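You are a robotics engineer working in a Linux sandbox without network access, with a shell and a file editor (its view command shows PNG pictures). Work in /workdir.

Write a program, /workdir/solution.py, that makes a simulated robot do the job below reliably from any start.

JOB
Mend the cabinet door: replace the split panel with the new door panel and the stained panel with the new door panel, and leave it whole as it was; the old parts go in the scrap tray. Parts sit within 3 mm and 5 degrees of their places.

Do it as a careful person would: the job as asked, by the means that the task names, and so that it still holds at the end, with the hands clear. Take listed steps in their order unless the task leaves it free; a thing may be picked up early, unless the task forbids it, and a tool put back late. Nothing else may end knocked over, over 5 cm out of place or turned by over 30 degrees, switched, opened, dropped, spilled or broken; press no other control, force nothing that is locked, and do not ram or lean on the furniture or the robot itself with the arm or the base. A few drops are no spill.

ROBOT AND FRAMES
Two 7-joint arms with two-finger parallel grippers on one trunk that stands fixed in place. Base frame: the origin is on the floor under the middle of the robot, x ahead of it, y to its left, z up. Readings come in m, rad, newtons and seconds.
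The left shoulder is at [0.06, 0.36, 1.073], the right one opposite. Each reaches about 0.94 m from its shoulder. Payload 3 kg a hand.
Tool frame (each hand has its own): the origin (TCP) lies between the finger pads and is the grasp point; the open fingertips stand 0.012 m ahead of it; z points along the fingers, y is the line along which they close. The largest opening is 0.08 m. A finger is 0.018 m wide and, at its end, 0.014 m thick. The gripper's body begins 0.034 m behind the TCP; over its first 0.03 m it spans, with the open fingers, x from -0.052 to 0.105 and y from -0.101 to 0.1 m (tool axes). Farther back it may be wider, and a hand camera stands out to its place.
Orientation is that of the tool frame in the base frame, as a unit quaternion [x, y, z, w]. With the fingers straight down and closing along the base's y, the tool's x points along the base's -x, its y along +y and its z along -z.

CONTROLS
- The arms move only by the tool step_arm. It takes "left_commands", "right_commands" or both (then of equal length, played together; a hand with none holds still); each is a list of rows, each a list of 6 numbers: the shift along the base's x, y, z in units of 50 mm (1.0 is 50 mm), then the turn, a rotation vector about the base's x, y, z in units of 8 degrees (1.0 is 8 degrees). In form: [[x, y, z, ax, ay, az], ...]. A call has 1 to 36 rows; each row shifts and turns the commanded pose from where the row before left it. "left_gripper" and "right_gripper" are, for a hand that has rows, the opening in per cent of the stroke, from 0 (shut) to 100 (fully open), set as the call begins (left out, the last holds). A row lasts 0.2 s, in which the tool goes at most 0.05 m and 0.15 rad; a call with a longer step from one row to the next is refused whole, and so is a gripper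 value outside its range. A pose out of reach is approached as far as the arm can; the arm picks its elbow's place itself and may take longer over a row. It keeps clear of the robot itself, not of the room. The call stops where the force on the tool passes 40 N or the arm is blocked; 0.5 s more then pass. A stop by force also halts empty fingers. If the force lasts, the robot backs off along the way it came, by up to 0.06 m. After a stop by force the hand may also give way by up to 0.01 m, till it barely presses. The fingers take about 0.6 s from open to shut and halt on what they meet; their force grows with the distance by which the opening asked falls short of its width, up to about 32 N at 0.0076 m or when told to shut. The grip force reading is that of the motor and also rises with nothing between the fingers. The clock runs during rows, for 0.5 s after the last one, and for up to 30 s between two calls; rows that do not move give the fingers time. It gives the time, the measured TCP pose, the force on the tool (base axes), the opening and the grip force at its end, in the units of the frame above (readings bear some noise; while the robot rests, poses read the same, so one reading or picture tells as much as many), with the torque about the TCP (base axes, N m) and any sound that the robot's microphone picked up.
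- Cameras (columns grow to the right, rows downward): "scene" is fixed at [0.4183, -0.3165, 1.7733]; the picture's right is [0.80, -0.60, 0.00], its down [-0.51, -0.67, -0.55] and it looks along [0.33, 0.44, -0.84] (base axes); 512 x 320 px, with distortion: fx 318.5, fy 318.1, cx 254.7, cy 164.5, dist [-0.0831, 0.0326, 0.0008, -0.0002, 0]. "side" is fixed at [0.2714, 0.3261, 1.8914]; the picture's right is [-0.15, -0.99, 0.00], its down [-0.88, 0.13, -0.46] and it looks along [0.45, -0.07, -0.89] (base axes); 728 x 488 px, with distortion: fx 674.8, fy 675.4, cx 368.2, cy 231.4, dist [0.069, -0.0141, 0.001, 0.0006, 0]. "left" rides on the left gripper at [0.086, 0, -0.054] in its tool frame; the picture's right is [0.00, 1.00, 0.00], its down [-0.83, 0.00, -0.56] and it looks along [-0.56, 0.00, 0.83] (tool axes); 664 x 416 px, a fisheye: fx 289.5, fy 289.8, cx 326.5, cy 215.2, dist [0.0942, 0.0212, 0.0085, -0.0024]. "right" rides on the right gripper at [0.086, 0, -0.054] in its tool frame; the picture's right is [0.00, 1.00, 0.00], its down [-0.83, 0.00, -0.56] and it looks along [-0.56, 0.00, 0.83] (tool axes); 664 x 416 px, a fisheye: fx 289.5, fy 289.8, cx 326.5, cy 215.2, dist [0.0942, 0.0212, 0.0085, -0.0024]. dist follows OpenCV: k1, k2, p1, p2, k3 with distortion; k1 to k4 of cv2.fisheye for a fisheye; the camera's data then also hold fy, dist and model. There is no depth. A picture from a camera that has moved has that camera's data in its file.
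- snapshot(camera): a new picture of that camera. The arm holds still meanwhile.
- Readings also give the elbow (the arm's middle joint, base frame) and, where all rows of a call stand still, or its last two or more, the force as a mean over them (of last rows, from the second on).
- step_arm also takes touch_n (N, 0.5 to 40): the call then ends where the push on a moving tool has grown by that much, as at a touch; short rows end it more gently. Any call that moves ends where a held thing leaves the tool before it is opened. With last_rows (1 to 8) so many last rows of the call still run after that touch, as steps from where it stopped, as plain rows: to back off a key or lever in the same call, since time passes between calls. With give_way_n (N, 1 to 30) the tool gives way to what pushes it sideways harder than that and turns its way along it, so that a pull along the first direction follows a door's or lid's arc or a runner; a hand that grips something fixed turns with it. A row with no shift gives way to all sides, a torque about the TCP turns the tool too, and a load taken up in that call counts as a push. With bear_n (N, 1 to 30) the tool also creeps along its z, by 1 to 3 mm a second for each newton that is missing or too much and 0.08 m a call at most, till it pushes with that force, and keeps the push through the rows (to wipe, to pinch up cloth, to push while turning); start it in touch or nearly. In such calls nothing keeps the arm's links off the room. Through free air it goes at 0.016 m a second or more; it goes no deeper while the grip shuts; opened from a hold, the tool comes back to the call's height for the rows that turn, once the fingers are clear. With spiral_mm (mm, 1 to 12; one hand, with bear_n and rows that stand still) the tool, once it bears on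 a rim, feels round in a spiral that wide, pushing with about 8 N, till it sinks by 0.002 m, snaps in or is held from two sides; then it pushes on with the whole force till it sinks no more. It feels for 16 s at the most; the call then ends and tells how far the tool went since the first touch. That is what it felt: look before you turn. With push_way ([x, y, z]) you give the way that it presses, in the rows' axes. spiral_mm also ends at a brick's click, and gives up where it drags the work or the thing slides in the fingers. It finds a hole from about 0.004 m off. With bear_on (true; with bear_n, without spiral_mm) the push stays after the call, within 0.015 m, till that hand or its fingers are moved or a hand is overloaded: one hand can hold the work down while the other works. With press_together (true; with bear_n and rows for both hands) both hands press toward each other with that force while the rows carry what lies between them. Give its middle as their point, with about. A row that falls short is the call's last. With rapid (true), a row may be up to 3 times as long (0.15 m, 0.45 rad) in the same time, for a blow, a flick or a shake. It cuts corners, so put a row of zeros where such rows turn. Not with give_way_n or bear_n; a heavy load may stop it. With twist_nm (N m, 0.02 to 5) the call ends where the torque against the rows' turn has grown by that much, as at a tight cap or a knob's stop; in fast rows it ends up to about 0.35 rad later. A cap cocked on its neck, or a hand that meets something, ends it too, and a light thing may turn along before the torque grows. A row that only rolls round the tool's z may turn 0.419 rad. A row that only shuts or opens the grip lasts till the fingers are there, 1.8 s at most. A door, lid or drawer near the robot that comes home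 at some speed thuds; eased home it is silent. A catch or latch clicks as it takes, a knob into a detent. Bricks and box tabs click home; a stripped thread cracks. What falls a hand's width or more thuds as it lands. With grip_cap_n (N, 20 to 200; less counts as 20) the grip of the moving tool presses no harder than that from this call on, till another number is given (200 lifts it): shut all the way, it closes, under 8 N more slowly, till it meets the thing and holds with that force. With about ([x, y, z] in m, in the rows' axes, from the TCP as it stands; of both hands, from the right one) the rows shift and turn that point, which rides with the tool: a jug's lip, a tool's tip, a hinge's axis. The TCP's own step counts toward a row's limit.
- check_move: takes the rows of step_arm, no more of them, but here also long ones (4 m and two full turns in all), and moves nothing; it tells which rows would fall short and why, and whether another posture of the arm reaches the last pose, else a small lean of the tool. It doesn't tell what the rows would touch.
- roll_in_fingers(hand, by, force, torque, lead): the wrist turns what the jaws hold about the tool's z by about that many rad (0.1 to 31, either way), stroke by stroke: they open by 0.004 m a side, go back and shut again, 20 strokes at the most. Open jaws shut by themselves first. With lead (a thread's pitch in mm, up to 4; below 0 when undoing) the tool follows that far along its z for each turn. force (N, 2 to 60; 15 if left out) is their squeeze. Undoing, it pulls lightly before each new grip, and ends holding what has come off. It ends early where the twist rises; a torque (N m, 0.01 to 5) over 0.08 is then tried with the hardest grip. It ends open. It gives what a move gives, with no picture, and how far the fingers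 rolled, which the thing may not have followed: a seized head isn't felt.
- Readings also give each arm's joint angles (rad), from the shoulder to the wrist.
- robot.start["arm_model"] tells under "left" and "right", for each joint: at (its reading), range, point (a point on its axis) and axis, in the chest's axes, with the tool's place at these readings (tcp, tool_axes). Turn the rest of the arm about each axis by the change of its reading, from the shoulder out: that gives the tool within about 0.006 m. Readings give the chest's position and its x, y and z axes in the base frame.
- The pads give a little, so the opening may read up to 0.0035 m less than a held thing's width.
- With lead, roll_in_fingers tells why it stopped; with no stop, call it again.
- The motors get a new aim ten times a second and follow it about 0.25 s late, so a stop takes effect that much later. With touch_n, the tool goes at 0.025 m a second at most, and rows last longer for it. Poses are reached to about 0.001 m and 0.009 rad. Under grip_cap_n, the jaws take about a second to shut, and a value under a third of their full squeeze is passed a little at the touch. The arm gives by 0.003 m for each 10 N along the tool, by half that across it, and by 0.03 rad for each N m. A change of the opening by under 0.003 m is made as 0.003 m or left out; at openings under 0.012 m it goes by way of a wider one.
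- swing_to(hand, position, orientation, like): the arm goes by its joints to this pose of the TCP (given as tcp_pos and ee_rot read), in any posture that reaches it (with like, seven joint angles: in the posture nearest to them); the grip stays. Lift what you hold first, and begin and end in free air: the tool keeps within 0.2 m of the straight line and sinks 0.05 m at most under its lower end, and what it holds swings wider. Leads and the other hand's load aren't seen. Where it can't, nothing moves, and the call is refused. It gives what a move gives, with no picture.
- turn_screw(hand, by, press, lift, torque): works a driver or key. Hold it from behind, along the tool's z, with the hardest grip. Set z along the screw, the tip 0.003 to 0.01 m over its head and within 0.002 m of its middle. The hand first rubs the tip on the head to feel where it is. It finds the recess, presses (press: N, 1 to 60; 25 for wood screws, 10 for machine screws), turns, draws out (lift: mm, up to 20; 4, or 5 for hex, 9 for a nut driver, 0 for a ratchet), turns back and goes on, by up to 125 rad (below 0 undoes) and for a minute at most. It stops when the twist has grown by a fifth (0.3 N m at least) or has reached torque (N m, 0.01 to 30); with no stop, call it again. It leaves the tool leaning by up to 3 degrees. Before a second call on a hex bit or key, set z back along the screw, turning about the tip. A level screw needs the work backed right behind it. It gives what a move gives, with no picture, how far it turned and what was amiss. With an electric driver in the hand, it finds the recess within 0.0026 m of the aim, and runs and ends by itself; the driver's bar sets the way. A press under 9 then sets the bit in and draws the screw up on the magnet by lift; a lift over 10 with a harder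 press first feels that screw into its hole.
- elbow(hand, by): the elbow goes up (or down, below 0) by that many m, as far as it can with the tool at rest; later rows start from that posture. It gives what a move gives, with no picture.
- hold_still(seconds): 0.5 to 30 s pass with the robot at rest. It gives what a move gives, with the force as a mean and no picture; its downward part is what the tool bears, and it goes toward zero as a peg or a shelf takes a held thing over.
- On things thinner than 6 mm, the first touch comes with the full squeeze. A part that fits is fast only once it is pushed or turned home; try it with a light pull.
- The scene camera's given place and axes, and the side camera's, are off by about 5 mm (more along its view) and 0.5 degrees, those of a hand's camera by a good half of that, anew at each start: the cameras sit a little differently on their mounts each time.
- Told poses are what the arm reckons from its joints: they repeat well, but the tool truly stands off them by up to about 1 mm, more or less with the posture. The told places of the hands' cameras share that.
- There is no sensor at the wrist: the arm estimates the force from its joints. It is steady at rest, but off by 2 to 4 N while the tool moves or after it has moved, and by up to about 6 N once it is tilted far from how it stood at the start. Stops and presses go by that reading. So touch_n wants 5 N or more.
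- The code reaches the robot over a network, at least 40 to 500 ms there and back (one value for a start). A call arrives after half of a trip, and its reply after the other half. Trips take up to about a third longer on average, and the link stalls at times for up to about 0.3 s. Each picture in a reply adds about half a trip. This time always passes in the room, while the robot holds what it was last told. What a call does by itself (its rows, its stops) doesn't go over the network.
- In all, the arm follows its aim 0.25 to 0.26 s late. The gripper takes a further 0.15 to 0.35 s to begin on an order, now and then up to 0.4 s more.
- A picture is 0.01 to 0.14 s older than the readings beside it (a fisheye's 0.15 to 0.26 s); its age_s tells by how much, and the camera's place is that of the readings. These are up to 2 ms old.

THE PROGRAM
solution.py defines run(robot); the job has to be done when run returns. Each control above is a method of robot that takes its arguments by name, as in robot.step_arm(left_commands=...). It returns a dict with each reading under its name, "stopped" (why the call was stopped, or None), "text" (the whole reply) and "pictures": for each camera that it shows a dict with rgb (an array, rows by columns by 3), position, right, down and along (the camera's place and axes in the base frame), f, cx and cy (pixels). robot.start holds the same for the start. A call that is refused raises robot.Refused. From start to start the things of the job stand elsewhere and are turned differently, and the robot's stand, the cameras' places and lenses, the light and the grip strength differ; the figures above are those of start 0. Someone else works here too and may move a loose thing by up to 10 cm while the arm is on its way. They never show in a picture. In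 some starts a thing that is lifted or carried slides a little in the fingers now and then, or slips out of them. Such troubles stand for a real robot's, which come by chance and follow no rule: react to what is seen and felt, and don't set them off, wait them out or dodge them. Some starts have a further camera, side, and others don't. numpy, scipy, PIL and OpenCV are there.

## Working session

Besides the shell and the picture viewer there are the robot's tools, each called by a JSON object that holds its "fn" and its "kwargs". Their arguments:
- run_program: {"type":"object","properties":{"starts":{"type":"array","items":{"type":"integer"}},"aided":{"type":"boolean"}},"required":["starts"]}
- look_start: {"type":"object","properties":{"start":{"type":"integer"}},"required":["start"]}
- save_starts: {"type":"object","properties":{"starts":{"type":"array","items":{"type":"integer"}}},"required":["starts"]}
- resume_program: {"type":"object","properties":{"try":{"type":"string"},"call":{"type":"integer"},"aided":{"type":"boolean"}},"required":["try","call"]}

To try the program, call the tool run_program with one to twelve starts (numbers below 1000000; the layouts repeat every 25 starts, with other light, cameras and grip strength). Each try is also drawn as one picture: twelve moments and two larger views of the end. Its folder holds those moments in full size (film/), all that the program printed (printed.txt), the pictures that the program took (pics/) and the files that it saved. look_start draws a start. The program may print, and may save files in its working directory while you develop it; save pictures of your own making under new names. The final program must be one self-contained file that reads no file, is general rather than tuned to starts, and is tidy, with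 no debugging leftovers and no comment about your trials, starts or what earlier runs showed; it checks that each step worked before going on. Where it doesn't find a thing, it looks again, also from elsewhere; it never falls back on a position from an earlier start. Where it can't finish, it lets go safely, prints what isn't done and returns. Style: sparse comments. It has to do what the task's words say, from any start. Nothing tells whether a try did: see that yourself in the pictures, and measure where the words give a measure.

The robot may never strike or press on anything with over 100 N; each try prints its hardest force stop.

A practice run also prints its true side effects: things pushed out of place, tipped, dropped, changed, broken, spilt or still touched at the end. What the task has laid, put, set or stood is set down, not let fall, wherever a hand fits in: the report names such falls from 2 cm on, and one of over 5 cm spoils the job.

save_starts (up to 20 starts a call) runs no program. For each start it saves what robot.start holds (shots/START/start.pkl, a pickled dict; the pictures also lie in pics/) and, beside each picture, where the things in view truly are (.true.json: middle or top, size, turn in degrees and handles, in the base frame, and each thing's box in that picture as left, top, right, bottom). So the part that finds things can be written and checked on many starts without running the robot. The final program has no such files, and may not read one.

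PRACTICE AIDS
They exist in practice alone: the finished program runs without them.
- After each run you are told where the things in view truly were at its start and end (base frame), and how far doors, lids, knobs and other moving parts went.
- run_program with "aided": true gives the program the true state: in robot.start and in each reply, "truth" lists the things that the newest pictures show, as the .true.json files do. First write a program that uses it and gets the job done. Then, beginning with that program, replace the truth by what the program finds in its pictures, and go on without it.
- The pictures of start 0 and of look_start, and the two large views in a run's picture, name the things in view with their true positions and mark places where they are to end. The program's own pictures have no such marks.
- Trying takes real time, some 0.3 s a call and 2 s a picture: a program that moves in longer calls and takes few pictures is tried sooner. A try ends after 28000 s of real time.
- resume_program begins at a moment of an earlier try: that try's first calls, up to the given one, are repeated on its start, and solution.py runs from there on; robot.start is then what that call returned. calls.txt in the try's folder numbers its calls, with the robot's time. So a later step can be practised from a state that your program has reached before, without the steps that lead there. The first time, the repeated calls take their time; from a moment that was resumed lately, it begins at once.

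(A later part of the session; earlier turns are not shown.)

```bash
cd /workdir && cat src/a_geom.py src/b_vision.py
```

```text
"""Mend the panelled cabinet door.

The left arm draws the pegs, lifts the top rail off, swaps the damaged panels and closes
the door again. The right hand serves as a second camera. Every part is located by fitting
its outline to the hand cameras' pictures.
"""
from contextlib import suppress
from itertools import product

import cv2
import numpy as np
from scipy.ndimage import minimum_filter
from scipy.spatial import ConvexHull
from scipy.spatial.transform import Rotation


class Trouble(Exception):
    """A step that cannot be carried out."""


class Miss(Trouble):
    """A step that went wrong and may be tried again."""


# ---------------------------------------------------------------- geometry

def shift(x=0.0, y=0.0, z=0.0):
    T = np.eye(4)
    T[:3, 3] = x, y, z
    return T


def turn(axis, degrees):
    T = np.eye(4)
    T[:3, :3] = Rotation.from_euler(axis, degrees, degrees=True).as_matrix()
    return T


def nudge(six):
    T = shift(*six[:3])
    T[:3, :3] = Rotation.from_rotvec(six[3:]).as_matrix()
    return T


def six_of(T):
    return np.r_[T[:3, 3], Rotation.from_matrix(T[:3, :3]).as_rotvec()]


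def carry(T, points):
    return np.asarray(points, float) @ T[:3, :3].T + T[:3, 3]


def unit(v):
    return v / (np.linalg.norm(v, axis=-1, keepdims=True) + 1e-12)


def heading(T):
    return np.degrees(np.arctan2(T[1, 0], T[0, 0]))


def level(T):
    return shift(*T[:3, 3]) @ turn("z", heading(T))


def raised(T, by):
    return shift(z=by) @ T


def blend(A, B, share):
    T = A @ nudge(np.r_[0, 0, 0, share * six_of(inv(A) @ B)[3:]])
    T[:3, 3] += share * (B[:3, 3] - A[:3, 3])
    return T


def apart(A, B):
    """Distance in m and angle in degrees between two poses."""
    d = six_of(inv(A) @ B)
    return np.linalg.norm(d[:3]), np.degrees(np.linalg.norm(d[3:]))


def wiggle(start, goal, first, second):
    """Poses from start to goal, three times round an ellipse with the two given half axes."""
    turns = np.linspace(0, 6 * np.pi, 23)[1:-1]
    return [shift(*np.cos(a) * np.array(first) + np.sin(a) * np.array(second)) @ blend(start, goal, a / (6 * np.pi))
            for a in turns] + [goal]


def lattice(*axes):
    return np.array(list(product(*[np.atleast_1d(a) for a in axes])), float)


inv = np.linalg.inv


class Solid:
    """A convex body of one colour."""

    def __init__(self, corners, colour, spacing=0.004):
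        self.corners, self.colour = np.asarray(corners, float), colour
        hull = ConvexHull(self.corners)
        self.planes = np.unique(hull.equations.round(7), axis=0)
        self.middle = self.corners.mean(0)
        self.radius = np.linalg.norm(self.corners - self.middle, axis=1).max()
        rows = []
        for i, others in enumerate(hull.neighbors):
            for j in others[others > i]:
                m, n = hull.equations[[i, j], :3]
                if m @ n < 0.9999:
                    a, b = self.corners[np.intersect1d(hull.simplices[i], hull.simplices[j])]
                    count = int(np.ceil(np.linalg.norm(b - a) / spacing))
                    rows += [[a + (b - a) * (k + 0.5) / count, unit(b - a), m, n] for k in range(count)]
        self.edges = np.array(rows)

    def outside(self, points):
        return (points @ self.planes[:, :3].T + self.planes[:, 3]).max(-1)

    def hit(self, origin, rays):
        slope = rays @ self.planes[:, :3].T
        t = -(self.planes[:, :3] @ origin + self.planes[:, 3]) / np.where(slope == 0, 1e-12, slope)
        enter = np.where(slope < 0, t, 0).max(1)
        return np.where((0 < enter) & (enter < np.where(slope >= 0, t, np.inf).min(1)), enter, np.inf)


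def box(x, y, z, colour, spacing=0.004):
    spans = [(-s, s) if np.isscalar(s) else s for s in (x, y, z)]
    return Solid(lattice(*spans), colour, spacing)


def lathe(profile, colour):
    angles = np.arange(12) * np.pi / 6 + np.pi / 12
    return Solid([(x, r * np.cos(a), r * np.sin(a)) for x, r in profile for a in angles], colour, 0.002)


class Thing:
    """Solids at a pose, which follows the base that they rest on."""

    def __init__(self, solids, local, base=None):
        self.solids, self.local, self.base = solids, local, base

    @property
    def pose(self):
        return self.local if self.base is None else self.base.pose @ self.local

    @pose.setter
    def pose(self, pose):
        self.local = pose if self.base is None else inv(self.base.pose) @ pose

    def rest_on(self, base):
        self.base, self.pose = base, self.pose

    def points(self):
        return carry(self.pose, np.concatenate([s.corners for s in self.solids]))


def room(movers, things):
    """The narrowest gap between two groups of things, up to 5 cm."""
    least = 0.05
    for a, b in product(movers, things):
        into_b = inv(b.pose) @ a.pose
        for s, t in product(a.solids, b.solids):
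            if t.outside(carry(into_b, s.middle)) - s.radius < least and s.outside(carry(inv(into_b), t.middle)) - t.radius < least:
                least = min(least, t.outside(carry(into_b, s.edges[:, 0])).min(),
                            s.outside(carry(inv(into_b), t.edges[:, 0])).min())
    return least


# The parts' own axes: x through the door (away from the robot), y along it, z up.
SIDES = (1, -1)
PITCH = 0.1013
TABLE_Z = -0.102
RAIL_SEAT = shift(z=0.069)
PANEL_SEATS = [shift(0, k * PITCH, -0.0005) for k in (1, 0, -1)]
PEG_SEATS = [shift(-0.0105, s * 0.159, 0.069) for s in SIDES]
PANEL_HALF = np.array([0.006, 0.043, 0.0545])
PEG_REST = 0.0074

CHEEKS = [(0.0035, 0.0105), (-0.0105, -0.0035)]
FRAME = ([box(c, (s * 0.138, s * 0.18), (-0.09, 0.0893), "red") for c in CHEEKS for s in SIDES]
         + [box(c, (s * 0.0367, s * 0.0647), (-0.048, 0.0473), "red") for c in CHEEKS for s in SIDES]
         + [box(c, 0.138, (-0.09, -0.048), "red") for c in CHEEKS]
         + [box(0.0035, (s * 0.145, s * 0.18), (-0.09, 0.048), "red") for s in SIDES]
         + [box(0.0033, (s * 0.0437, s * 0.0577), (-0.054, 0.0533), "red") for s in SIDES]
         + [box(0.0035, 0.145, (-0.09, -0.055), "red")])
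JIG = ([box(0.052, 0.2, (TABLE_Z, -0.09), "jig", 0.01)]
       + [box(0.048, (s * 0.095, s * 0.2), (-0.09, -0.06), "jig", 0.01) for s in SIDES])
RAIL = ([box(0.0105, 0.138, 0.0205, "red")]
        + [box(0.0033, (s * 0.145, s * 0.18), 0.0205, "red", 0.003) for s in SIDES]
        + [box(0.0033, 0.145, (-0.014, 0.0205), "red")])
PANEL = [box(0.003, 0.043, 0.0545, "pale", 0.003),
         Solid(np.r_[lattice((-0.003, 0.003), (-0.036, 0.036), (-0.0475, 0.0475)),
                     lattice((-0.006, 0.006), (-0.03, 0.03), (-0.0415, 0.0415))], "pale")]
PEG = [lathe([(-0.0195, 0.0044), (-0.0155, 0.0077), (-0.0007, 0.0077), (0, 0.007)], "brown"),
       lathe([(0, 0.004), (0.0185, 0.004), (0.0205, 0.003)], "brown")]
STAND = [box(x, 0.055, (0, 0.048), "tan") for x in ((-0.055, -0.037), 0.023, (0.037, 0.055))]
STAND_SEATS = [shift(x, 0, 0.0625) for x in (-0.03, 0.03)]
TRAY = ([box((s * 0.082, s * 0.09), 0.108, (0, 0.035), "tray") for s in SIDES]
        + [box(0.09, (s * 0.1, s * 0.108), (0, 0.035), "tray") for s in SIDES]
        + [box(0.09, 0.108, (0, 0.006), "tray")])
TRAY_FLOOR = 0.006
BENCH_EDGE = -0.16
BENCH = [box((BENCH_EDGE, 0.4), 0.8, (-0.05, 0), "bench", 0.02)]

PAD_X, PAD_Z = (-0.0095, 0.0085), (-0.0045, 0.0104)
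FINGERS = [[box(PAD_X, (0, s * 0.0092), PAD_Z, "black", 0.002),
            box(PAD_X, (s * 0.0092, s * 0.0145), PAD_Z, "metal"),
            Solid(np.r_[lattice(PAD_X, (s * 0.0092, s * 0.0145), PAD_Z[0]),
                        lattice((-0.0125, 0.0125), (s * 0.018, s * 0.03), -0.034)], "metal")] for s in SIDES]
PALM = [box(0.026, 0.102, (-0.105, -0.034), "metal", 0.008),
        box((-0.052, -0.026), 0.02, (-0.085, -0.044), "metal", 0.008),
        box((0.074, 0.107), 0.014, (-0.085, -0.045), "metal", 0.008),
        box((0.026, 0.074), 0.008, (-0.1, -0.066), "metal", 0.008),
        box(0.048, 0.048, (-0.26, -0.1), "metal", 0.01)]
DOWN = turn("y", 180)
CAMERA = shift(0.0862, 0, -0.0541) @ turn("y", -34.25) @ turn("z", 90)


def hand_things(tool, gap):
    return [Thing(f, tool @ shift(y=s * gap / 2)) for f, s in zip(FINGERS, SIDES)] + [Thing(PALM, tool)]


def cast(origin, rays, things):
    """Range and colour of the first solid that each ray meets."""
    ranges, colours = np.full(len(rays), np.inf), np.full(len(rays), "", "U8")
    for thing in things:
        back = inv(thing.pose)
        start, local = carry(back, origin), rays @ back[:3, :3].T
        for solid in thing.solids:
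            towards = solid.middle - start
            near = np.flatnonzero(towards @ towards - (local @ towards) ** 2 < solid.radius ** 2)
            t = solid.hit(start, local[near])
            first = t < ranges[near]
            ranges[near[first]], colours[near[first]] = t[first], solid.colour
    return ranges, colours


# ---------------------------------------------------------------- pictures

BENCH_RGB = np.array([105.0, 127.0, 102.0])
WOODS = ["pale", "jig", "tan", "tray"]
ALIKE = {"red": ["red", "brown"], "brown": ["red", "brown"], "bench": WOODS + ["red", "brown"]}
METRIC = np.repeat([0.001, np.pi / 180], 3)


def above(value, limit, width):
    return np.clip(0.5 + (value - limit) / (2 * width), 0, 1)


def likeness(rgb, colour):
    """How much balanced pixels look like a material, from 0 to 1."""
    r, g, b = np.moveaxis(np.log(rgb + 4), -1, 0)
    rg, gb, light = r - g, g - b, rgb[..., 1] / BENCH_RGB[1]
    if colour == "bench":
        return above(-rg, 0.06, 0.04) * above(gb, 0.07, 0.04)
    if colour == "red":
        return above(rg, 0.37, 0.06) * above(gb + 0.4 * np.minimum(light, 1), 0.53, 0.06)
    if colour == "brown":
        shade = np.maximum(0.5 - light, 0)
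        return (above(rg + 0.3 * shade, 0.13, 0.06) * above(0.3 * shade - gb, -0.40, 0.06)
                * above(rg - gb + 0.9 * shade, -0.09, 0.05) * above(-light, -0.85, 0.1))
    if colour == "pale":
        return above(rg, -0.03, 0.04) * above(-rg - gb, -0.5, 0.06) * above(gb, 0.08, 0.05) * above(light, 0.5, 0.1)
    if colour == "tan":
        return above(rg + gb, 0.5, 0.06) * above(-rg, -0.39, 0.05) * above(gb - rg, 0.05, 0.05)
    if colour == "wood":
        return above(rg, -0.03, 0.04) * above(-rg, -0.39, 0.05) * above(gb, 0.08, 0.05) * above(light, 0.45, 0.1)
    if colour == "tray":
        return above(rg, -0.07, 0.04) * above(-rg, -0.24, 0.05) * above(light, 0.6, 0.15)
    return above(-light, -0.62, 0.15) * above(-np.hypot(rg, gb), -0.2, 0.06)


class View:
    """A hand camera's picture, with both hands as they stood."""

    def __init__(self, picture, mount, gap, others):
        self.picture, self.mount, self.others = picture, mount, others
        self.told = shift(*picture["position"])
        self.told[:3, :3] = Rotation.from_matrix(
            np.column_stack([picture[k] for k in ("right", "down", "along")])).as_matrix()
        self.tool = self.told @ inv(CAMERA)
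        self.hands = hand_things(self.tool, gap)
        raw = cv2.GaussianBlur(np.asarray(picture["rgb"], np.float32), (0, 0), 0.7)
        self.size = np.array(raw.shape[1::-1])
        bench = raw[likeness(raw, "bench") > 0.9]
        gain = BENCH_RGB / np.median(bench, axis=0) if len(bench) > 3000 else np.ones(3)
        self.rgb = raw * gain.astype(np.float32)
        self.maps = {}

    @property
    def pose(self):
        return self.told @ self.mount.pose

    def _radius(self, angle):
        return angle * np.polyval(np.r_[self.picture["dist"][::-1], 1], angle ** 2)

    def pixels(self, local):
        c = self.picture
        r = np.hypot(local[..., 0], local[..., 1]) + 1e-12
        scale = self._radius(np.minimum(np.arctan2(r, local[..., 2]), 1.5)) / r
        return np.stack([c["cx"] + c["f"] * scale * local[..., 0], c["cy"] + c["fy"] * scale * local[..., 1]], -1)

    def project(self, points):
        return self.pixels(carry(inv(self.pose), points))

    def rays(self, pixels):
        c = self.picture
        xy = (pixels - [c["cx"], c["cy"]]) / [c["f"], c["fy"]]
        table = np.linspace(0, 1.5, 600)
        angle = np.interp(np.linalg.norm(xy, axis=-1), self._radius(table), table)[..., None]
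        return np.concatenate([unit(xy) * np.sin(angle), np.cos(angle)], -1) @ self.pose[:3, :3].T

    def covers(self, pixels, margin=0):
        c = self.picture
        return (((pixels > margin) & (pixels < self.size - 1 - margin)).all(-1)
                & (np.linalg.norm(pixels - [c["cx"], c["cy"]], axis=-1) < 1.15 * c["f"]))

    def sample(self, pixels):
        return cv2.remap(self.rgb, pixels.astype(np.float32), None, cv2.INTER_LINEAR, borderMode=cv2.BORDER_REPLICATE)

    def map(self, colour):
        if colour not in self.maps:
            self.maps[colour] = likeness(self.rgb, colour)
        return self.maps[colour]

    def backdrop(self, things):
        """For every third pixel, the range and the colour of the known thing that it shows."""
        rows, columns = (np.arange(1, n + 2, 3) for n in self.size[::-1])
        found = cast(self.pose[:3, 3], self.rays(lattice(rows, columns)[:, ::-1]), self.hands + self.others + things)
        return [a.reshape(len(rows), -1) for a in found]

    def outline(self, thing, scene):
        """Points of a thing's visible outline, in its own axes, with their outward normals in the picture."""
        edges = np.concatenate([s.edges for s in thing.solids])
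        eye = carry(inv(thing.pose), self.pose[:3, 3])
        facing = np.einsum("nkj,nj->nk", edges[:, 2:], eye - edges[:, 0]) > 0
        edges = edges[facing[:, 0] != facing[:, 1]]
        at, ahead, out = (self.project(carry(thing.pose, edges[:, 0] + d))
                          for d in (0, 1e-4 * edges[:, 1], 1e-4 * (edges[:, 2] + edges[:, 3])))
        normals = unit(ahead - at)[:, ::-1] * [1, -1]
        normals *= np.sign(np.sum(normals * (out - at), 1))[:, None]
        keep = self.covers(at, 4)
        points, at, normals = edges[keep, 0], at[keep], normals[keep]
        things = [t for t in self.hands + self.others + scene if t is not thing] + [thing]
        rays = self.rays(np.r_[at - 1.5 * normals, at + 2 * normals, at + 0.3 * normals])
        ranges, colours = (a.reshape(3, -1) for a in cast(self.pose[:3, 3], rays, things))
        own, reach = thing.solids[0].colour, np.linalg.norm(points - eye, axis=1)
        keep = (colours[0] == own) & (colours[1:] != own).all(0) & (ranges[1:] > reach - 0.003).all(0)
        return points[keep], normals[keep]

    def borders(self, pixels, normals, colour, reach):
        """Where, along each normal, the colour ends; and whether such a place was found."""
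        steps = np.arange(-reach - 2.5, reach + 2.6, 0.5)
        line = pixels[:, None] + steps[:, None] * normals[:, None]
        aside = 1.2 * normals[:, None, ::-1] * [1, -1]
        rgb = (self.sample(line - aside) + self.sample(line) + self.sample(line + aside)) / 3
        own = likeness(rgb, colour)
        slope = np.linalg.norm(rgb[:, 2:] - rgb[:, :-2], axis=-1)
        before, peak, after = slope[:, 3:-5], slope[:, 4:-4], slope[:, 5:-3]
        change = np.maximum(own[:, 2:-8], own[:, :-10]) - np.minimum(own[:, 8:-2], own[:, 10:])
        if colour == "pale":  # On other pale wood a panel shows by being lighter.
            light = np.log(rgb.sum(-1) + 1)
            change = np.maximum(change, own[:, :-10] * np.clip(4 * (light[:, 2:-8] - light[:, 8:-2]), 0, 0.5))
        strong = np.minimum(4 + 0.1 * rgb[:, 5:-5].mean(-1), 15)
        merit = np.minimum(peak / strong, 1) * change * (peak >= before) * (peak > after) * (peak > 3)
        best = (merit * np.exp(-0.7 * (steps[5:-5] / reach) ** 2)).argmax(1)
        a, b, c, merit = (m[np.arange(len(best)), best] for m in (before, peak, after, merit))
        return steps[5:-5][best] + 0.25 * np.clip((a - c) / (a - 2 * b + c - 1e-9), -1, 1), merit > 0.15


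def fit(pairs, free, scene, reaches=(8, 5, 3, 2, 2)):
    """Move the free things (and camera mounts) till the outlines match the pictures.

    pairs lists (view, thing); free gives each movable a spread (mm and degrees, own axes).
    Returns, for each pair, how many outline points matched and how many were in view.
    """
    movers = list(free)
    first = [m.pose for m in movers]
    spread = np.concatenate([free[m] * METRIC for m in movers])
    x = np.zeros(len(spread))

    def place(x):
        for mover, pose, six in zip(movers, first, (x * spread).reshape(-1, 6)):
            mover.pose = pose @ nudge(six)

    for reach in reaches:
        marks, tally = [], []
        for view, thing in pairs:
            points, normals = view.outline(thing, scene)
            if len(points):
                at = view.project(carry(thing.pose, points))
                offsets, found = view.borders(at, normals, thing.solids[0].colour, reach)
                marks.append((view, thing, points[found], normals[found], (np.sum(at * normals, 1) + offsets)[found]))
            tally.append((np.sum(found & (abs(offsets) < 1.2)) if len(points) else 0, len(points)))
        if not marks:
            break

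        def misses(x):
            place(x)
            return np.concatenate([np.sum(v.project(carry(t.pose, p)) * n, 1) - goal for v, t, p, n, goal in marks])

        miss = misses(x)
        slopes = np.column_stack([(misses(x + d) - miss) / 0.01 if s else 0 * miss
                                  for d, s in zip(0.01 * np.eye(len(x)), spread)])
        step = np.zeros(len(x))
        for scale in (reach, reach / 2, reach / 3, reach / 4):
            weighted = slopes.T / (1 + ((miss + slopes @ step) / scale) ** 2) ** 2 / 2
            step = -np.linalg.solve(weighted @ slopes + np.eye(len(x)), weighted @ miss + x)
        x = x + step
        place(x)
    return np.array(tally)


def agreement(views, limits, pattern, poses):
    """How well the pictures bear a pattern out at each pose, from -1 to 1.

    A pattern lists (points, colour, sign): the points should, or should not, show that colour.
    limits give, for each view and colour, how far off a point may lie and still tell something.
    """
    scores = []
    for points, colour, sign in pattern:
        world = points @ poses[:, :3, :3].transpose(0, 2, 1) + poses[:, None, :3, 3]
        total, count = 0, 0.15 * len(points)
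        for view, limit in zip(views, limits):
            local = carry(inv(view.pose), world)
            pixels = view.pixels(local)
            u, v = np.moveaxis(np.clip(pixels.round(), 0, view.size - 1).astype(int), -1, 0)
            seen = view.covers(pixels) & (np.linalg.norm(local, axis=-1) < limit[colour][v // 3, u // 3])
            total = total + (seen * (2 * view.map(colour)[v, u] - 1)).sum(1)
            count = count + seen.sum(1)
        scores.append(sign * total / count)
    return (np.mean(scores, 0) + np.min(scores, 0)) / 2


def search(views, scene, pattern, spots, turns, spread, count=3):
    """The best few distinct poses for a pattern, from spots and turns that lie about spread (mm, degrees) apart."""
    limits = []
    for ranges, colours in (view.backdrop(scene) for view in views):
        limits.append({c: minimum_filter(np.where(np.isin(colours, ALIKE.get(c, WOODS)), 0, ranges + 0.008), 3)
                       for _, c, _ in pattern})

    def rate(pattern, poses):
        return np.concatenate([agreement(views, limits, pattern, part)
                               for part in np.array_split(poses, len(poses) // 2000 + 1)])

    points, colour, _ = pattern[0]
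    poses = np.tile(np.eye(4), (len(spots), 1, 1))
    poses[:, :3, 3] = spots
    scores = rate([(points[np.argsort(np.linalg.norm(points[:, :2], axis=1))[:5]], colour, 1)], poses)
    keep = np.argsort(-scores)[:np.clip(np.sum(scores > -0.6), 1, 120000 // len(turns))]
    poses = (poses[keep, None] @ np.array(turns)).reshape(-1, 4, 4)
    scores = rate(pattern, poses)

    def near(poses, pose, scale):
        gaps = abs(poses - pose)
        return ((gaps[..., :3, 3].max(-1) < scale * spread[0] / 1000)
                & (gaps[..., :3, :3].max((-1, -2)) < scale * np.radians(spread[5])))

    found, chance = [], np.random.default_rng(0)
    for _ in range(count + 5):
        pose = poses[scores.argmax()]
        scores[near(poses, pose, 1.5)] = -2
        for scale in np.geomspace(0.6, 0.08, 9):
            steps = np.r_[np.zeros((1, 6)), chance.normal(0, scale, (120, 6))] * spread * METRIC
            trials = np.tile(pose, (len(steps), 1, 1))
            trials[:, :3, :3] = Rotation.from_rotvec(steps[:, 3:]).as_matrix() @ pose[:3, :3]
            trials[:, :3, 3] += steps[:, :3]
            trial = rate(pattern, trials)
            pose = trials[trial.argmax()]
        found.append((trial.max(), pose))
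    distinct = []
    for score, pose in sorted(found, key=lambda f: -f[0]):
        if score > 0.3 and not any(near(other, pose, 1) for other in distinct):
            distinct.append(pose)
    return distinct[:count]


def mesh(x, y, z):
    return lattice(*[np.linspace(*span) if isinstance(span, tuple) else span for span in (x, y, z)])


def ring(x, y, z, count=9):
    along = np.linspace(-1, 1, count)
    return np.r_[lattice((-x, x), along * y, z), lattice(along * x, (-y, y), z)]


DOOR_PATTERN = [
    (np.r_[mesh(0, (-0.165, 0.165, 12), [-0.068, 0.069]), mesh(0, [-0.159, -0.05, 0.05, 0.159], (-0.04, 0.04, 4))], "red", 1),
    (mesh(0, np.add.outer([-PITCH, 0, PITCH], [-0.02, 0.02]).ravel(), (-0.025, 0.025, 3)), "red", -1),
    (np.r_[mesh(0, [-0.2, 0.2], (-0.06, 0.08, 6)), mesh(0.02, (-0.17, 0.17, 10), 0.108)], "red", -1)]
TRAY_PATTERN = [(np.r_[mesh((-0.06, 0.06, 3), (-0.075, 0.075, 3), 0.01), ring(0.082, 0.1, 0.028, 6)], "tray", 1),
                (ring(0.112, 0.13, 0.02), "bench", 1)]
STAND_PATTERN = [(mesh([-0.047, -0.012, 0.012, 0.047], (-0.047, 0.047, 5), [0.01, 0.042]), "wood", 1),
                 (np.r_[ring(0.075, 0.075, 0.01), ring(0.1, 0.1, 0.01, 5)], "bench", 1)]
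PEG_PATTERN = [(np.r_[mesh((-0.015, -0.003, 3), (-0.004, 0.004, 3), 0), mesh((0.004, 0.017, 5), 0, 0)], "brown", 1),
               (np.r_[mesh((-0.016, 0.02, 6), [-0.013, 0.013], 0), mesh((0.012, 0.02, 3), [-0.008, 0.008], 0),
                      mesh([-0.029, 0.028], (-0.005, 0.005, 3), 0)], "brown", -1)]
RAIL_PATTERN = [(mesh(0, (-0.172, 0.172, 25), 0), "red", 1),
                (np.r_[mesh([-0.04, 0.04], (-0.17, 0.17, 6), 0), mesh([-0.004, 0.004], [-0.205, -0.195, 0.195, 0.205], 0)], "red", -1)]
PANEL_PATTERN = [(mesh((-0.048, 0.048, 5), (-0.037, 0.037, 5), 0), "pale", 1), (ring(0.066, 0.054, 0, 6), "pale", -1)]


def turns(headings, axis="x", angles=(0,), spins=(0,)):
    return [turn("z", h) @ turn(axis, a) @ turn("z", s) for h, a, s in product(headings, angles, spins)]


# For each kind of thing: its pattern, the turns and the spread to search by, and its poses in the pattern's axes.
SEARCHES = [
    (TRAY, TRAY_PATTERN, turns(range(-90, 90, 10)), (15, 15, 0, 0, 0, 10), [np.eye(4)]),
    (STAND, STAND_PATTERN, turns(range(-45, 45, 10)), (15, 15, 0, 0, 0, 10), turns((0, 90))),
    (PEG, PEG_PATTERN, turns(range(0, 360, 20)), (4, 4, 0, 0, 0, 20), [np.eye(4)]),
    (RAIL, RAIL_PATTERN, turns(range(-90, 90, 5), "x", range(-30, 31, 6)), (12, 12, 12, 4, 4, 5),
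     turns([0], "y", range(0, 360, 45))),
    (PANEL, PANEL_PATTERN, turns(range(0, 180, 15)) + turns(range(0, 360, 20), "y", range(18, 91, 18), range(0, 180, 45)),
     (14, 14, 14, 15, 15, 18), [turn("y", 90)])]


def marking(view, panel):
    """The share of a panel's face that is darker than the wood beside it."""
    face = mesh(-0.006, (-0.028, 0.028, 57), (-0.036, 0.036, 73))
    light = view.sample(view.project(carry(panel.pose, face)).reshape(57, 73, 2)).sum(-1)
    beside = np.minimum(np.maximum.accumulate(light), np.maximum.accumulate(light[::-1])[::-1])
    return np.mean(light < 0.85 * beside)
```

```bash
cd /workdir && cat src/c_arm.py src/dbg.py src/d_scene.py
```

```text
# ---------------------------------------------------------------- arms

class Arm:
    def __init__(self, cell, name):
        self.cell, self.name = cell, name
        self.update()
        self.aim = self.pose
        self.mount = Thing([], np.eye(4))
        self.shoulder = np.array([0.06, 0.36 if name == "left" else -0.36, 1.073])

    def update(self):
        position, quaternion, gap, force = (np.array(self.cell.reply[f"{self.name}_{key}"], float)
                                            for key in ("tcp_pos", "ee_rot", "finger_gap", "contact_force"))
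        self.pose, self.gap, self.force = shift(*position), float(gap), force
        self.pose[:3, :3] = Rotation.from_quat(quaternion).as_matrix()

    def posture(self, tool):
        """How far the wrist is from the shoulder, and the last joint's angle, at a tool pose."""
        x, y, z = carry(inv(tool), self.shoulder)
        return np.hypot(np.hypot(x, y) - 0.088, z + 0.207), (np.degrees(np.arctan2(y, x)) + 225) % 360 - 225

    def reaches(self, tool, stretch=0.7):
        distance, angle = self.posture(tool)
        return distance < stretch and -195 < angle < 108

    def route(self, start, goals):
        """The poses from start on, with long turns split so that the wrist keeps off its stop."""
        poses = [start]
        for goal in goals:
            swing = self.posture(goal)[1] - self.posture(poses[-1])[1]
            if abs(swing) > 120:
                poses.append(blend(poses[-1] @ turn("z", -swing / 2), goal @ turn("z", swing / 2), 0.5))
            poses.append(goal)
        return poses

    def rows(self, start, goal, pace):
        way = goal[:3, 3] - start[:3, 3]
        spin = Rotation.from_matrix(goal[:3, :3] @ start[:3, :3].T).as_rotvec()
        need = max(np.linalg.norm(way) / pace, np.linalg.norm(spin) / 0.13, 1e-6)
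        shares = np.ones(int(np.ceil(need - 1e-9)))
        if pace > 0.01 and need > 1.5:
            shares = np.r_[0.4, np.ones(int(np.ceil(need - 0.6))), 0.4]
        return np.outer(shares / shares.sum(), np.r_[way / 0.05, np.degrees(spin) / 8])

    def move(self, *goals, pace=0.04, opening=None, wait=0, **options):
        """Go through the goals at pace m a row. True if nothing stopped the arm."""
        poses = self.route(self.aim, goals)
        rows = np.concatenate([self.rows(a, b, pace) for a, b in zip(poses, poses[1:])] + [np.zeros((wait, 6))])
        if opening is not None:
            options[f"{self.name}_gripper"] = float(np.clip(opening / 0.08 * 100, 0, 100))
        for part in np.array_split(rows, (len(rows) + 35) // 36):
            reply = self.cell.call("step_arm", **{f"{self.name}_commands": part.tolist()}, **options)
            self.update()
            if reply["stopped"]:
                self.aim = self.pose
                return False
        self.aim = poses[-1]
        return True

    def travel(self, *goals, **options):
        """A move through free air. True if it arrived."""
        for _ in range(3):
            if not self.move(*goals, wait=1, **options):
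                return False
            distance, angle = apart(self.pose, self.aim)
            if np.linalg.norm(self.force) > 12:
                return False
            if distance < 0.0015 and angle < 0.6:
                self.aim = blend(self.aim, self.pose, 0.5)
                return True
            self.aim, goals = self.pose, goals[-1:]
        return distance < 0.004 and angle < 2

    def heard(self, sound):
        return any(sound in line for line in self.cell.reply["text"].splitlines() if line.startswith("heard"))

    def grip(self, opening):
        self.move(opening=opening, wait=4)
        return self.gap

    def look(self):
        picture = self.cell.call("snapshot", camera=self.name)["pictures"][self.name]
        other = self.cell.right if self is self.cell.left else self.cell.left
        view = View(picture, self.mount, self.gap, hand_things(other.pose, other.gap))
        self.pose = view.tool
        return view


class Cell:
    def __init__(self, robot):
        self.robot, self.reply = robot, robot.start
        self.left, self.right = Arm(self, "left"), Arm(self, "right")

    def call(self, control, **arguments):
        try:
            self.reply = {**self.reply, **getattr(self.robot, control)(**arguments)}
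        except self.robot.Refused as refusal:
            raise Trouble(f"the robot refused a call ({refusal})")
        return self.reply


# ---- development only
import pickle as _pk, sys as _sys, os as _os
_LOG = []
def note(*a):
    with open('log.txt', 'a') as f: print(*a, file=f)

_call = Cell.call
def _dbg_call(self, control, **a):
    r = _call(self, control, **a)
    fr = _sys._getframe(1); names = []
    while fr and len(names) < 6:
        n = fr.f_code.co_name
        if n not in ('call', 'run', '<listcomp>'): names.append('%s:%d' % (n, fr.f_lineno) if len(names) else n)
        if n == 'run': break
        fr = fr.f_back
    e = dict(r); e['where'] = names; e['control'] = control; e['args'] = a
    e['mounts'] = (self.left.mount.pose.copy(), self.right.mount.pose.copy())
    with open('log.pkl', 'ab') as f: _pk.dump(e, f)
    _LOG.append(1)
    if control != 'snapshot':
        h = 'right' if 'right_commands' in a or a.get('hand') == 'right' else 'left'
        extra = [l[:110] for l in r['text'].split('\n') if not l.startswith(('left', 'right', 'chest', 'clock', 'stops so'))]
        note('#%d %.0fs' % (len(_LOG), r['clock']), '<'.join(names[1:4]), h[0], r[h + '_tcp_pos'], 'F', r[h + '_contact_force'], 'g', r[h + '_finger_gap'], *extra)
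    return r
Cell.call = _dbg_call
np.set_printoptions(suppress=True, linewidth=200)
def mm(T):
    s = six_of(T); return np.r_[s[:3] * 1000, np.degrees(s[3:])].round(1)


# ---------------------------------------------------------------- the bench as seen

ALONG = turn("z", -90) @ DOWN
PARK = shift(0.36, -0.26, 1.12) @ turn("z", 20) @ turn("y", -20) @ DOWN
MOUNT_SPREAD = (3, 3, 4, 0.4, 0.4, 0.4)


def share(tally):
    matched, seen = np.sum(tally, 0)
    return matched / (seen + 10)


class Scene:
    """What stands on the bench, kept up to date from pictures, and the moves among it."""

    def __init__(self, robot):
        cell = Cell(robot)
        self.arm, self.eye = cell.left, cell.right
        self.door = np.eye(4)
        self.frame = Thing(FRAME, np.eye(4))
        self.rail = Thing(RAIL, RAIL_SEAT, self.frame)
        self.pegs = [Thing(PEG, seat, self.frame) for seat in PEG_SEATS]
        self.panels = [Thing(PANEL, seat, self.frame) for seat in PANEL_SEATS]
        self.things = [self.frame, Thing(JIG, np.eye(4), self.frame), self.rail, *self.pegs, *self.panels]
        self.tray, self.stand = Thing(TRAY, np.eye(4)), Thing(STAND, np.eye(4))
        self.spares = [Thing(PANEL, seat, self.stand) for seat in STAND_SEATS]
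        self.held, self.held_gap = None, 0

    @property
    def bench(self):
        return level(self.door) @ shift(z=TABLE_Z)

    def without(self, *things):
        return [t for t in self.things if t not in things]

    # Moving

    def room_at(self, tool, gap, ignore=()):
        """The gap between the scene and the hand at a pose."""
        return room(hand_things(tool, gap), self.without(self.held, *ignore) + [Thing(BENCH, self.bench)])

    def room_for(self, part, pose):
        return room([Thing(part.solids, pose)], self.without(part))

    def clear_height(self, part, pose, margin=0.02):
        """How far a part has to rise from a pose to be clear of everything."""
        return next((z for z in np.arange(margin, 0.25, 0.005) if self.room_for(part, raised(pose, z)) > margin), 0.25)

    def go(self, goal, opening=None):
        """Take the hand and its load to a goal, by the lowest way that is clear."""
        arm, start = self.arm, self.arm.aim

        def spare(tool):
            hand = self.room_at(tool, max(arm.gap, opening or 0))
            return min(hand, self.room_for(self.held, tool @ self.held.local) - 0.01) if self.held else hand

        def clear(first, last, ends):
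            poses = arm.route(first, [last])
            between = (blend(a, b, k) for a, b in zip(poses, poses[1:])
                       for k in np.linspace(0, 1, int(np.dot(apart(a, b), (70, 0.15))) + 2))
            return all(spare(T) > min([0.015] + [gap - 0.002 + 0.2 * apart(T, end)[0] for gap, end in ends]) for T in between)

        path = [goal]
        if not clear(start, goal, [(spare(T), T) for T in (start, goal)]):
            for z in np.arange(max(start[2, 3], goal[2, 3]), max(start[2, 3], goal[2, 3], 1.12) + 0.001, 0.015):
                path = [raised(start, z - start[2, 3]), raised(goal, z - goal[2, 3]), goal]
                if clear(*path[:2], []):
                    break
        arrived = arm.travel(*path, opening=opening)
        if not arrived:
            arm.move(raised(arm.aim, 0.03), pace=0.01)
        self.check_grip()
        if not arrived:
            raise Miss("the arm did not get where it was sent")

    def check_grip(self):
        part = self.held
        if part and self.arm.gap < 0.003:
            self.lose(part)
            raise Miss("a part slipped out of the fingers")
        if part and part.solids is PANEL and self.arm.gap < 0.008 < self.held_gap:
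            part.pose = raised(part.pose, -0.025)  # It has slid till it hangs by its thin rim.
            self.held_gap = self.arm.gap

    def lose(self, part):
        part.rest_on(None)
        self.held, self.things = None, self.without(part)

    # Seeing

    def door_pairs(self, views):
        return [(v, t) for v in views for t in [self.frame] + [self.rail] * (self.rail.base is self.frame)]

    def look(self):
        """A picture from the working hand, with the door's pose refreshed from it."""
        view = self.arm.look()
        self.frame.pose = self.door
        fit(self.door_pairs([view]), {self.frame: (0.8, 0.8, 0.4, 0, 0.1, 0.1)}, self.things, (4, 3, 2))
        return view

    def look_at_front(self, y=0.0, distance=0.12):
        self.go(self.door @ shift(-distance, y, 0.16) @ turn("y", -30) @ DOWN, 0.08)
        return self.look()

    def find_door(self):
        spots = mesh((0.55, 0.91, 25), (-0.1, 0.65, 51), (0.78, 0.9, 9))
        for x, y, yaw in (0.55, 0.3, 0), (0.45, 0.15, 0), (0.45, 0.45, 0), (0.5, 0.3, -25):
            if self.arm.travel(shift(x, y, 1.08) @ turn("z", yaw) @ DOWN, opening=0.08):
                view = self.arm.look()
                for self.frame.pose in search([view], [], DOOR_PATTERN, spots, turns(range(-30, 31, 10)), (15, 15, 15, 0, 0, 10)):
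                    tally = fit(self.door_pairs([view]), {self.frame: (15, 15, 15, 0, 0, 3)}, self.things, (16, 12, 8, 5, 3, 2))
                    if share(tally) > 0.55:
                        return view
        raise Trouble("the door was not found")

    def calibrate(self):
        """Fit the door and the cameras' mounts to views from several sides."""
        arm, eye = self.arm, self.eye
        eye.travel(PARK)
        views = [self.find_door()]
        for place in (shift(-0.12, 0, 0.16) @ turn("y", -30) @ DOWN, shift(-0.05, -0.08, 0.17) @ turn("z", 70) @ DOWN,
                      shift(0, 0, 0.17) @ ALONG, shift(-0.05, 0.08, 0.17) @ turn("z", -70) @ DOWN, None):
            pairs = self.door_pairs(views) + [(views[0], finger) for finger in views[0].hands[:2]]
            tally = fit(pairs, {self.frame: (8, 8, 8, 0, 0, 2), arm.mount: MOUNT_SPREAD}, self.things, (14, 10, 6, 4, 3, 2))
            self.door = self.frame.pose
            if place is not None:
                self.go(self.door @ place)
                views.append(arm.look())
        note('calib', round(share(tally), 2))
        if share(tally) < 0.6:
            raise Miss("the door does not look as it should")
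        views.append(eye.look())
        fit([(views[-1], t) for t in [self.frame, self.rail] + views[-1].hands[:2]], {eye.mount: MOUNT_SPREAD},
            self.things, (16, 12, 8, 5, 3, 2))
        return views

    def riders(self, thing):
        return [thing] + [t for t in self.spares if t.base is thing]

    def match(self, thing, views, spread=(8, 8, 0.5, 0, 0, 6)):
        """Fit a thing from where it is thought to be (spread in base axes); how well its outline bears that out."""
        base, foot, riders = thing.base, Thing([], shift(*thing.pose[:3, 3])), self.riders(thing)
        thing.rest_on(foot)
        tally = fit([(v, t) for v in views for t in riders], {foot: spread}, self.without(*riders) + riders, (12, 8, 5, 3, 2, 2))
        thing.rest_on(base)
        return share(tally)

    def berths(self, part):
        """Poses that a dropped part may have fallen into, where its colour alone does not give it away."""
        door = self.frame.pose
        if part.solids is PEG:
            return [door @ PEG_SEATS[self.pegs.index(part)] @ shift(-out) for out in (0, 0.005, 0.01, 0.015)]
        if part.solids is RAIL:
            return [raised(door @ RAIL_SEAT, z) for z in (0, 0.02, 0.04)]
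        poses = [raised(door @ seat, z) for seat, z in product(PANEL_SEATS, (0, 0.05, 0.1))]
        poses += [self.stand.pose @ seat @ shift(y=y) for seat, y in product(STAND_SEATS, (-0.015, 0, 0.015))]
        if part in self.panels:
            poses += [self.tray.pose @ shift(x, y, 0.014) @ turn("z", yaw) @ turn("y", 90)
                      for x, y, yaw in product((-0.024, 0, 0.024), (-0.048, -0.024, 0, 0.024, 0.048), range(0, 180, 30))]
        return [pose for pose in poses if room([Thing(PANEL, pose)], [t for t in self.without(part) if t.solids is PANEL
                                                                      and t.base is not self.tray]) > 0]

    def locate(self, thing, views):
        """Search the views for a thing. False leaves its pose as it was."""
        before, others = thing.pose, self.without(*self.riders(thing))
        pattern, rotations, spread, twists = next(how for solids, *how in SEARCHES if solids is thing.solids)
        step, floor, tumbles = spread[0] / 1000, self.bench[2, 3], spread[2] > 0
        spots = lattice(np.arange(0.52, 0.94, step), np.arange(-0.35, 0.85, step),
                        floor + (np.arange(0.006, 0.21, step) if tumbles else 0))
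        if thing.solids is PEG:
            drops = cast(np.array([0, 0, 1000]), unit(spots - [0, 0, 1000]), [t for t in others if t.solids in (JIG, TRAY, STAND)])[0]
            spots[:, 2] = np.maximum(floor, 1000 - drops) + PEG_REST
        guesses = [pose @ twist for pose in search(views, others, pattern, spots, rotations, spread) for twist in twists]
        found = []
        for thing.pose in guesses + (self.berths(thing) if thing not in self.things + [self.tray, self.stand] else []):
            found.append((self.match(thing, views, (8, 8, 8, 8, 8, 8) if tumbles else (8, 8, 0.5, 0, 0, 6)), thing.pose))
        score, pose = max(found, key=lambda f: f[0], default=(0, None))
        note('locate', thing.solids[0].colour, len(views), [(round(float(f[0]), 2), mm(f[1]).round().tolist()) for f in sorted(found, key=lambda f: -f[0])[:3]])
        thing.pose = pose if score > 0.55 else before
        return score > 0.55

    def hunt(self, thing):
        """Look for a thing from one place after another, beginning where it was last seen."""
        last = np.clip(carry(inv(self.bench), thing.pose[:3, 3])[1], -0.25, 0.3)
        self.things, views = self.without(*self.riders(thing)), []
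        for x, y, yaw in [(-0.1, last, 0), (-0.08, last - 0.1, 70), (-0.05, last + 0.05, -80), (0.05, 0.8 * last, -90),
                          (-0.1, 0.28, 0), (0.03, 0.3, -90), (-0.1, 0, 0), (0.03, -0.12, -90), (-0.1, -0.28, 0)]:
            self.go(self.bench @ shift(x, y, 0.3) @ turn("z", yaw) @ DOWN, None if self.held else 0.08)
            views.append(self.look())
            if (len(views) > 2 or thing.solids not in (RAIL, PANEL)) and self.locate(thing, views):
                self.things += self.riders(thing)
                return
        raise Trouble("a part is nowhere to be seen")

    def find(self, thing):
        if thing not in self.things:
            self.hunt(thing)

    def approach(self, thing, hover):
        """Go to hover(), a pose and an opening that depend on the thing, till a picture from there confirms the thing."""
        for _ in range(4):
            before = thing.pose
            self.go(*hover())
            view = self.look()
            score = 1 if thing is self.frame else self.match(thing, [view])
            distance, angle = apart(before, thing.pose)
            note('match', thing.solids[0].colour, round(score, 2), round(distance * 1000, 1), round(angle, 1))
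            if score < 0.58:
                self.hunt(thing)
            elif distance < 0.008 and angle < 9:
                return view
        raise Miss("a part does not stay where it was seen")

    def survey(self, attempt):
        """Find the door, the stand and the tray."""
        self.things = self.without(self.tray, *self.riders(self.stand))
        views = self.calibrate()
        self.go(self.bench @ shift(-0.05, 0.29, 0.29) @ DOWN)
        above_stand = self.look()
        for thing, seen_in, side in (self.stand, [views[0], above_stand], 0.3), (self.tray, [views[0], views[3], views[-1]], -0.35):
            thing.pose = self.bench @ shift(y=side)
            if self.locate(thing, seen_in):
                self.things += self.riders(thing)
            self.find(thing)

    def gauge(self, views):
        """Measure how the held part sits in the fingers; how well the last view bears that out."""
        part, start, tool = self.held, self.held.pose, self.arm.pose
        if part.solids is PEG:
            spread, guesses = (3, 0.4, 3, 0, 6, 0.7), lattice(0, (0, 0.003), (0, -12, 12))
        else:
            spread = (0.3, 6, 6, 5, 0.4, 0.4)
            guesses = lattice((0, -0.014, 0.014, -0.028, 0.028), (0, 0.01, -0.01, 0.02), (0, -8, 8, -20, 20, -35, 35))
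        found = []
        for aside, out, tip in sorted(guesses, key=lambda g: np.dot(abs(g), (1, 0.5, 0.001))):
            part.pose = tool @ shift(aside, 0, out) @ turn("y", tip) @ inv(tool) @ start
            tally = fit([(v, part) for v in views], {part: spread}, self.things, (7, 5, 3, 2, 2))
            found.append((share(tally[-1:]), part.pose))
            if max(f[0] for f in found) > 0.75 - 0.002 * len(found):
                break
        score, pose = max(found, key=lambda f: f[0])
        part.pose = pose if score > 0.4 else start
        note('gauge', round(score, 2), len(found), mm(inv(start) @ pose))
        return score > 0.4

    def inspect(self, attempt):
        """Measure the held part against the door, with the other hand's camera in front."""
        height = self.held.pose[2, 3] - self.door[2, 3] + 0.115
        place = shift(-0.18, -0.12 - 0.03 * (attempt % 2), height) @ turn("z", 25) @ turn("y", -35) @ DOWN
        self.eye.travel(level(self.door) @ place)
        views = [self.look(), self.eye.look()]
        self.eye.travel(PARK)
        self.arm.update()
        self.check_grip()
        self.arm.pose = views[0].tool
        fit([(views[1], t) for t in [self.frame] + views[1].hands[:2]], {self.eye.mount: (1.5, 1.5, 1.5, 0.3, 0.3, 0.3)}, self.things)
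        if not self.gauge(views):
            raise Miss("the held part cannot be made out")
```

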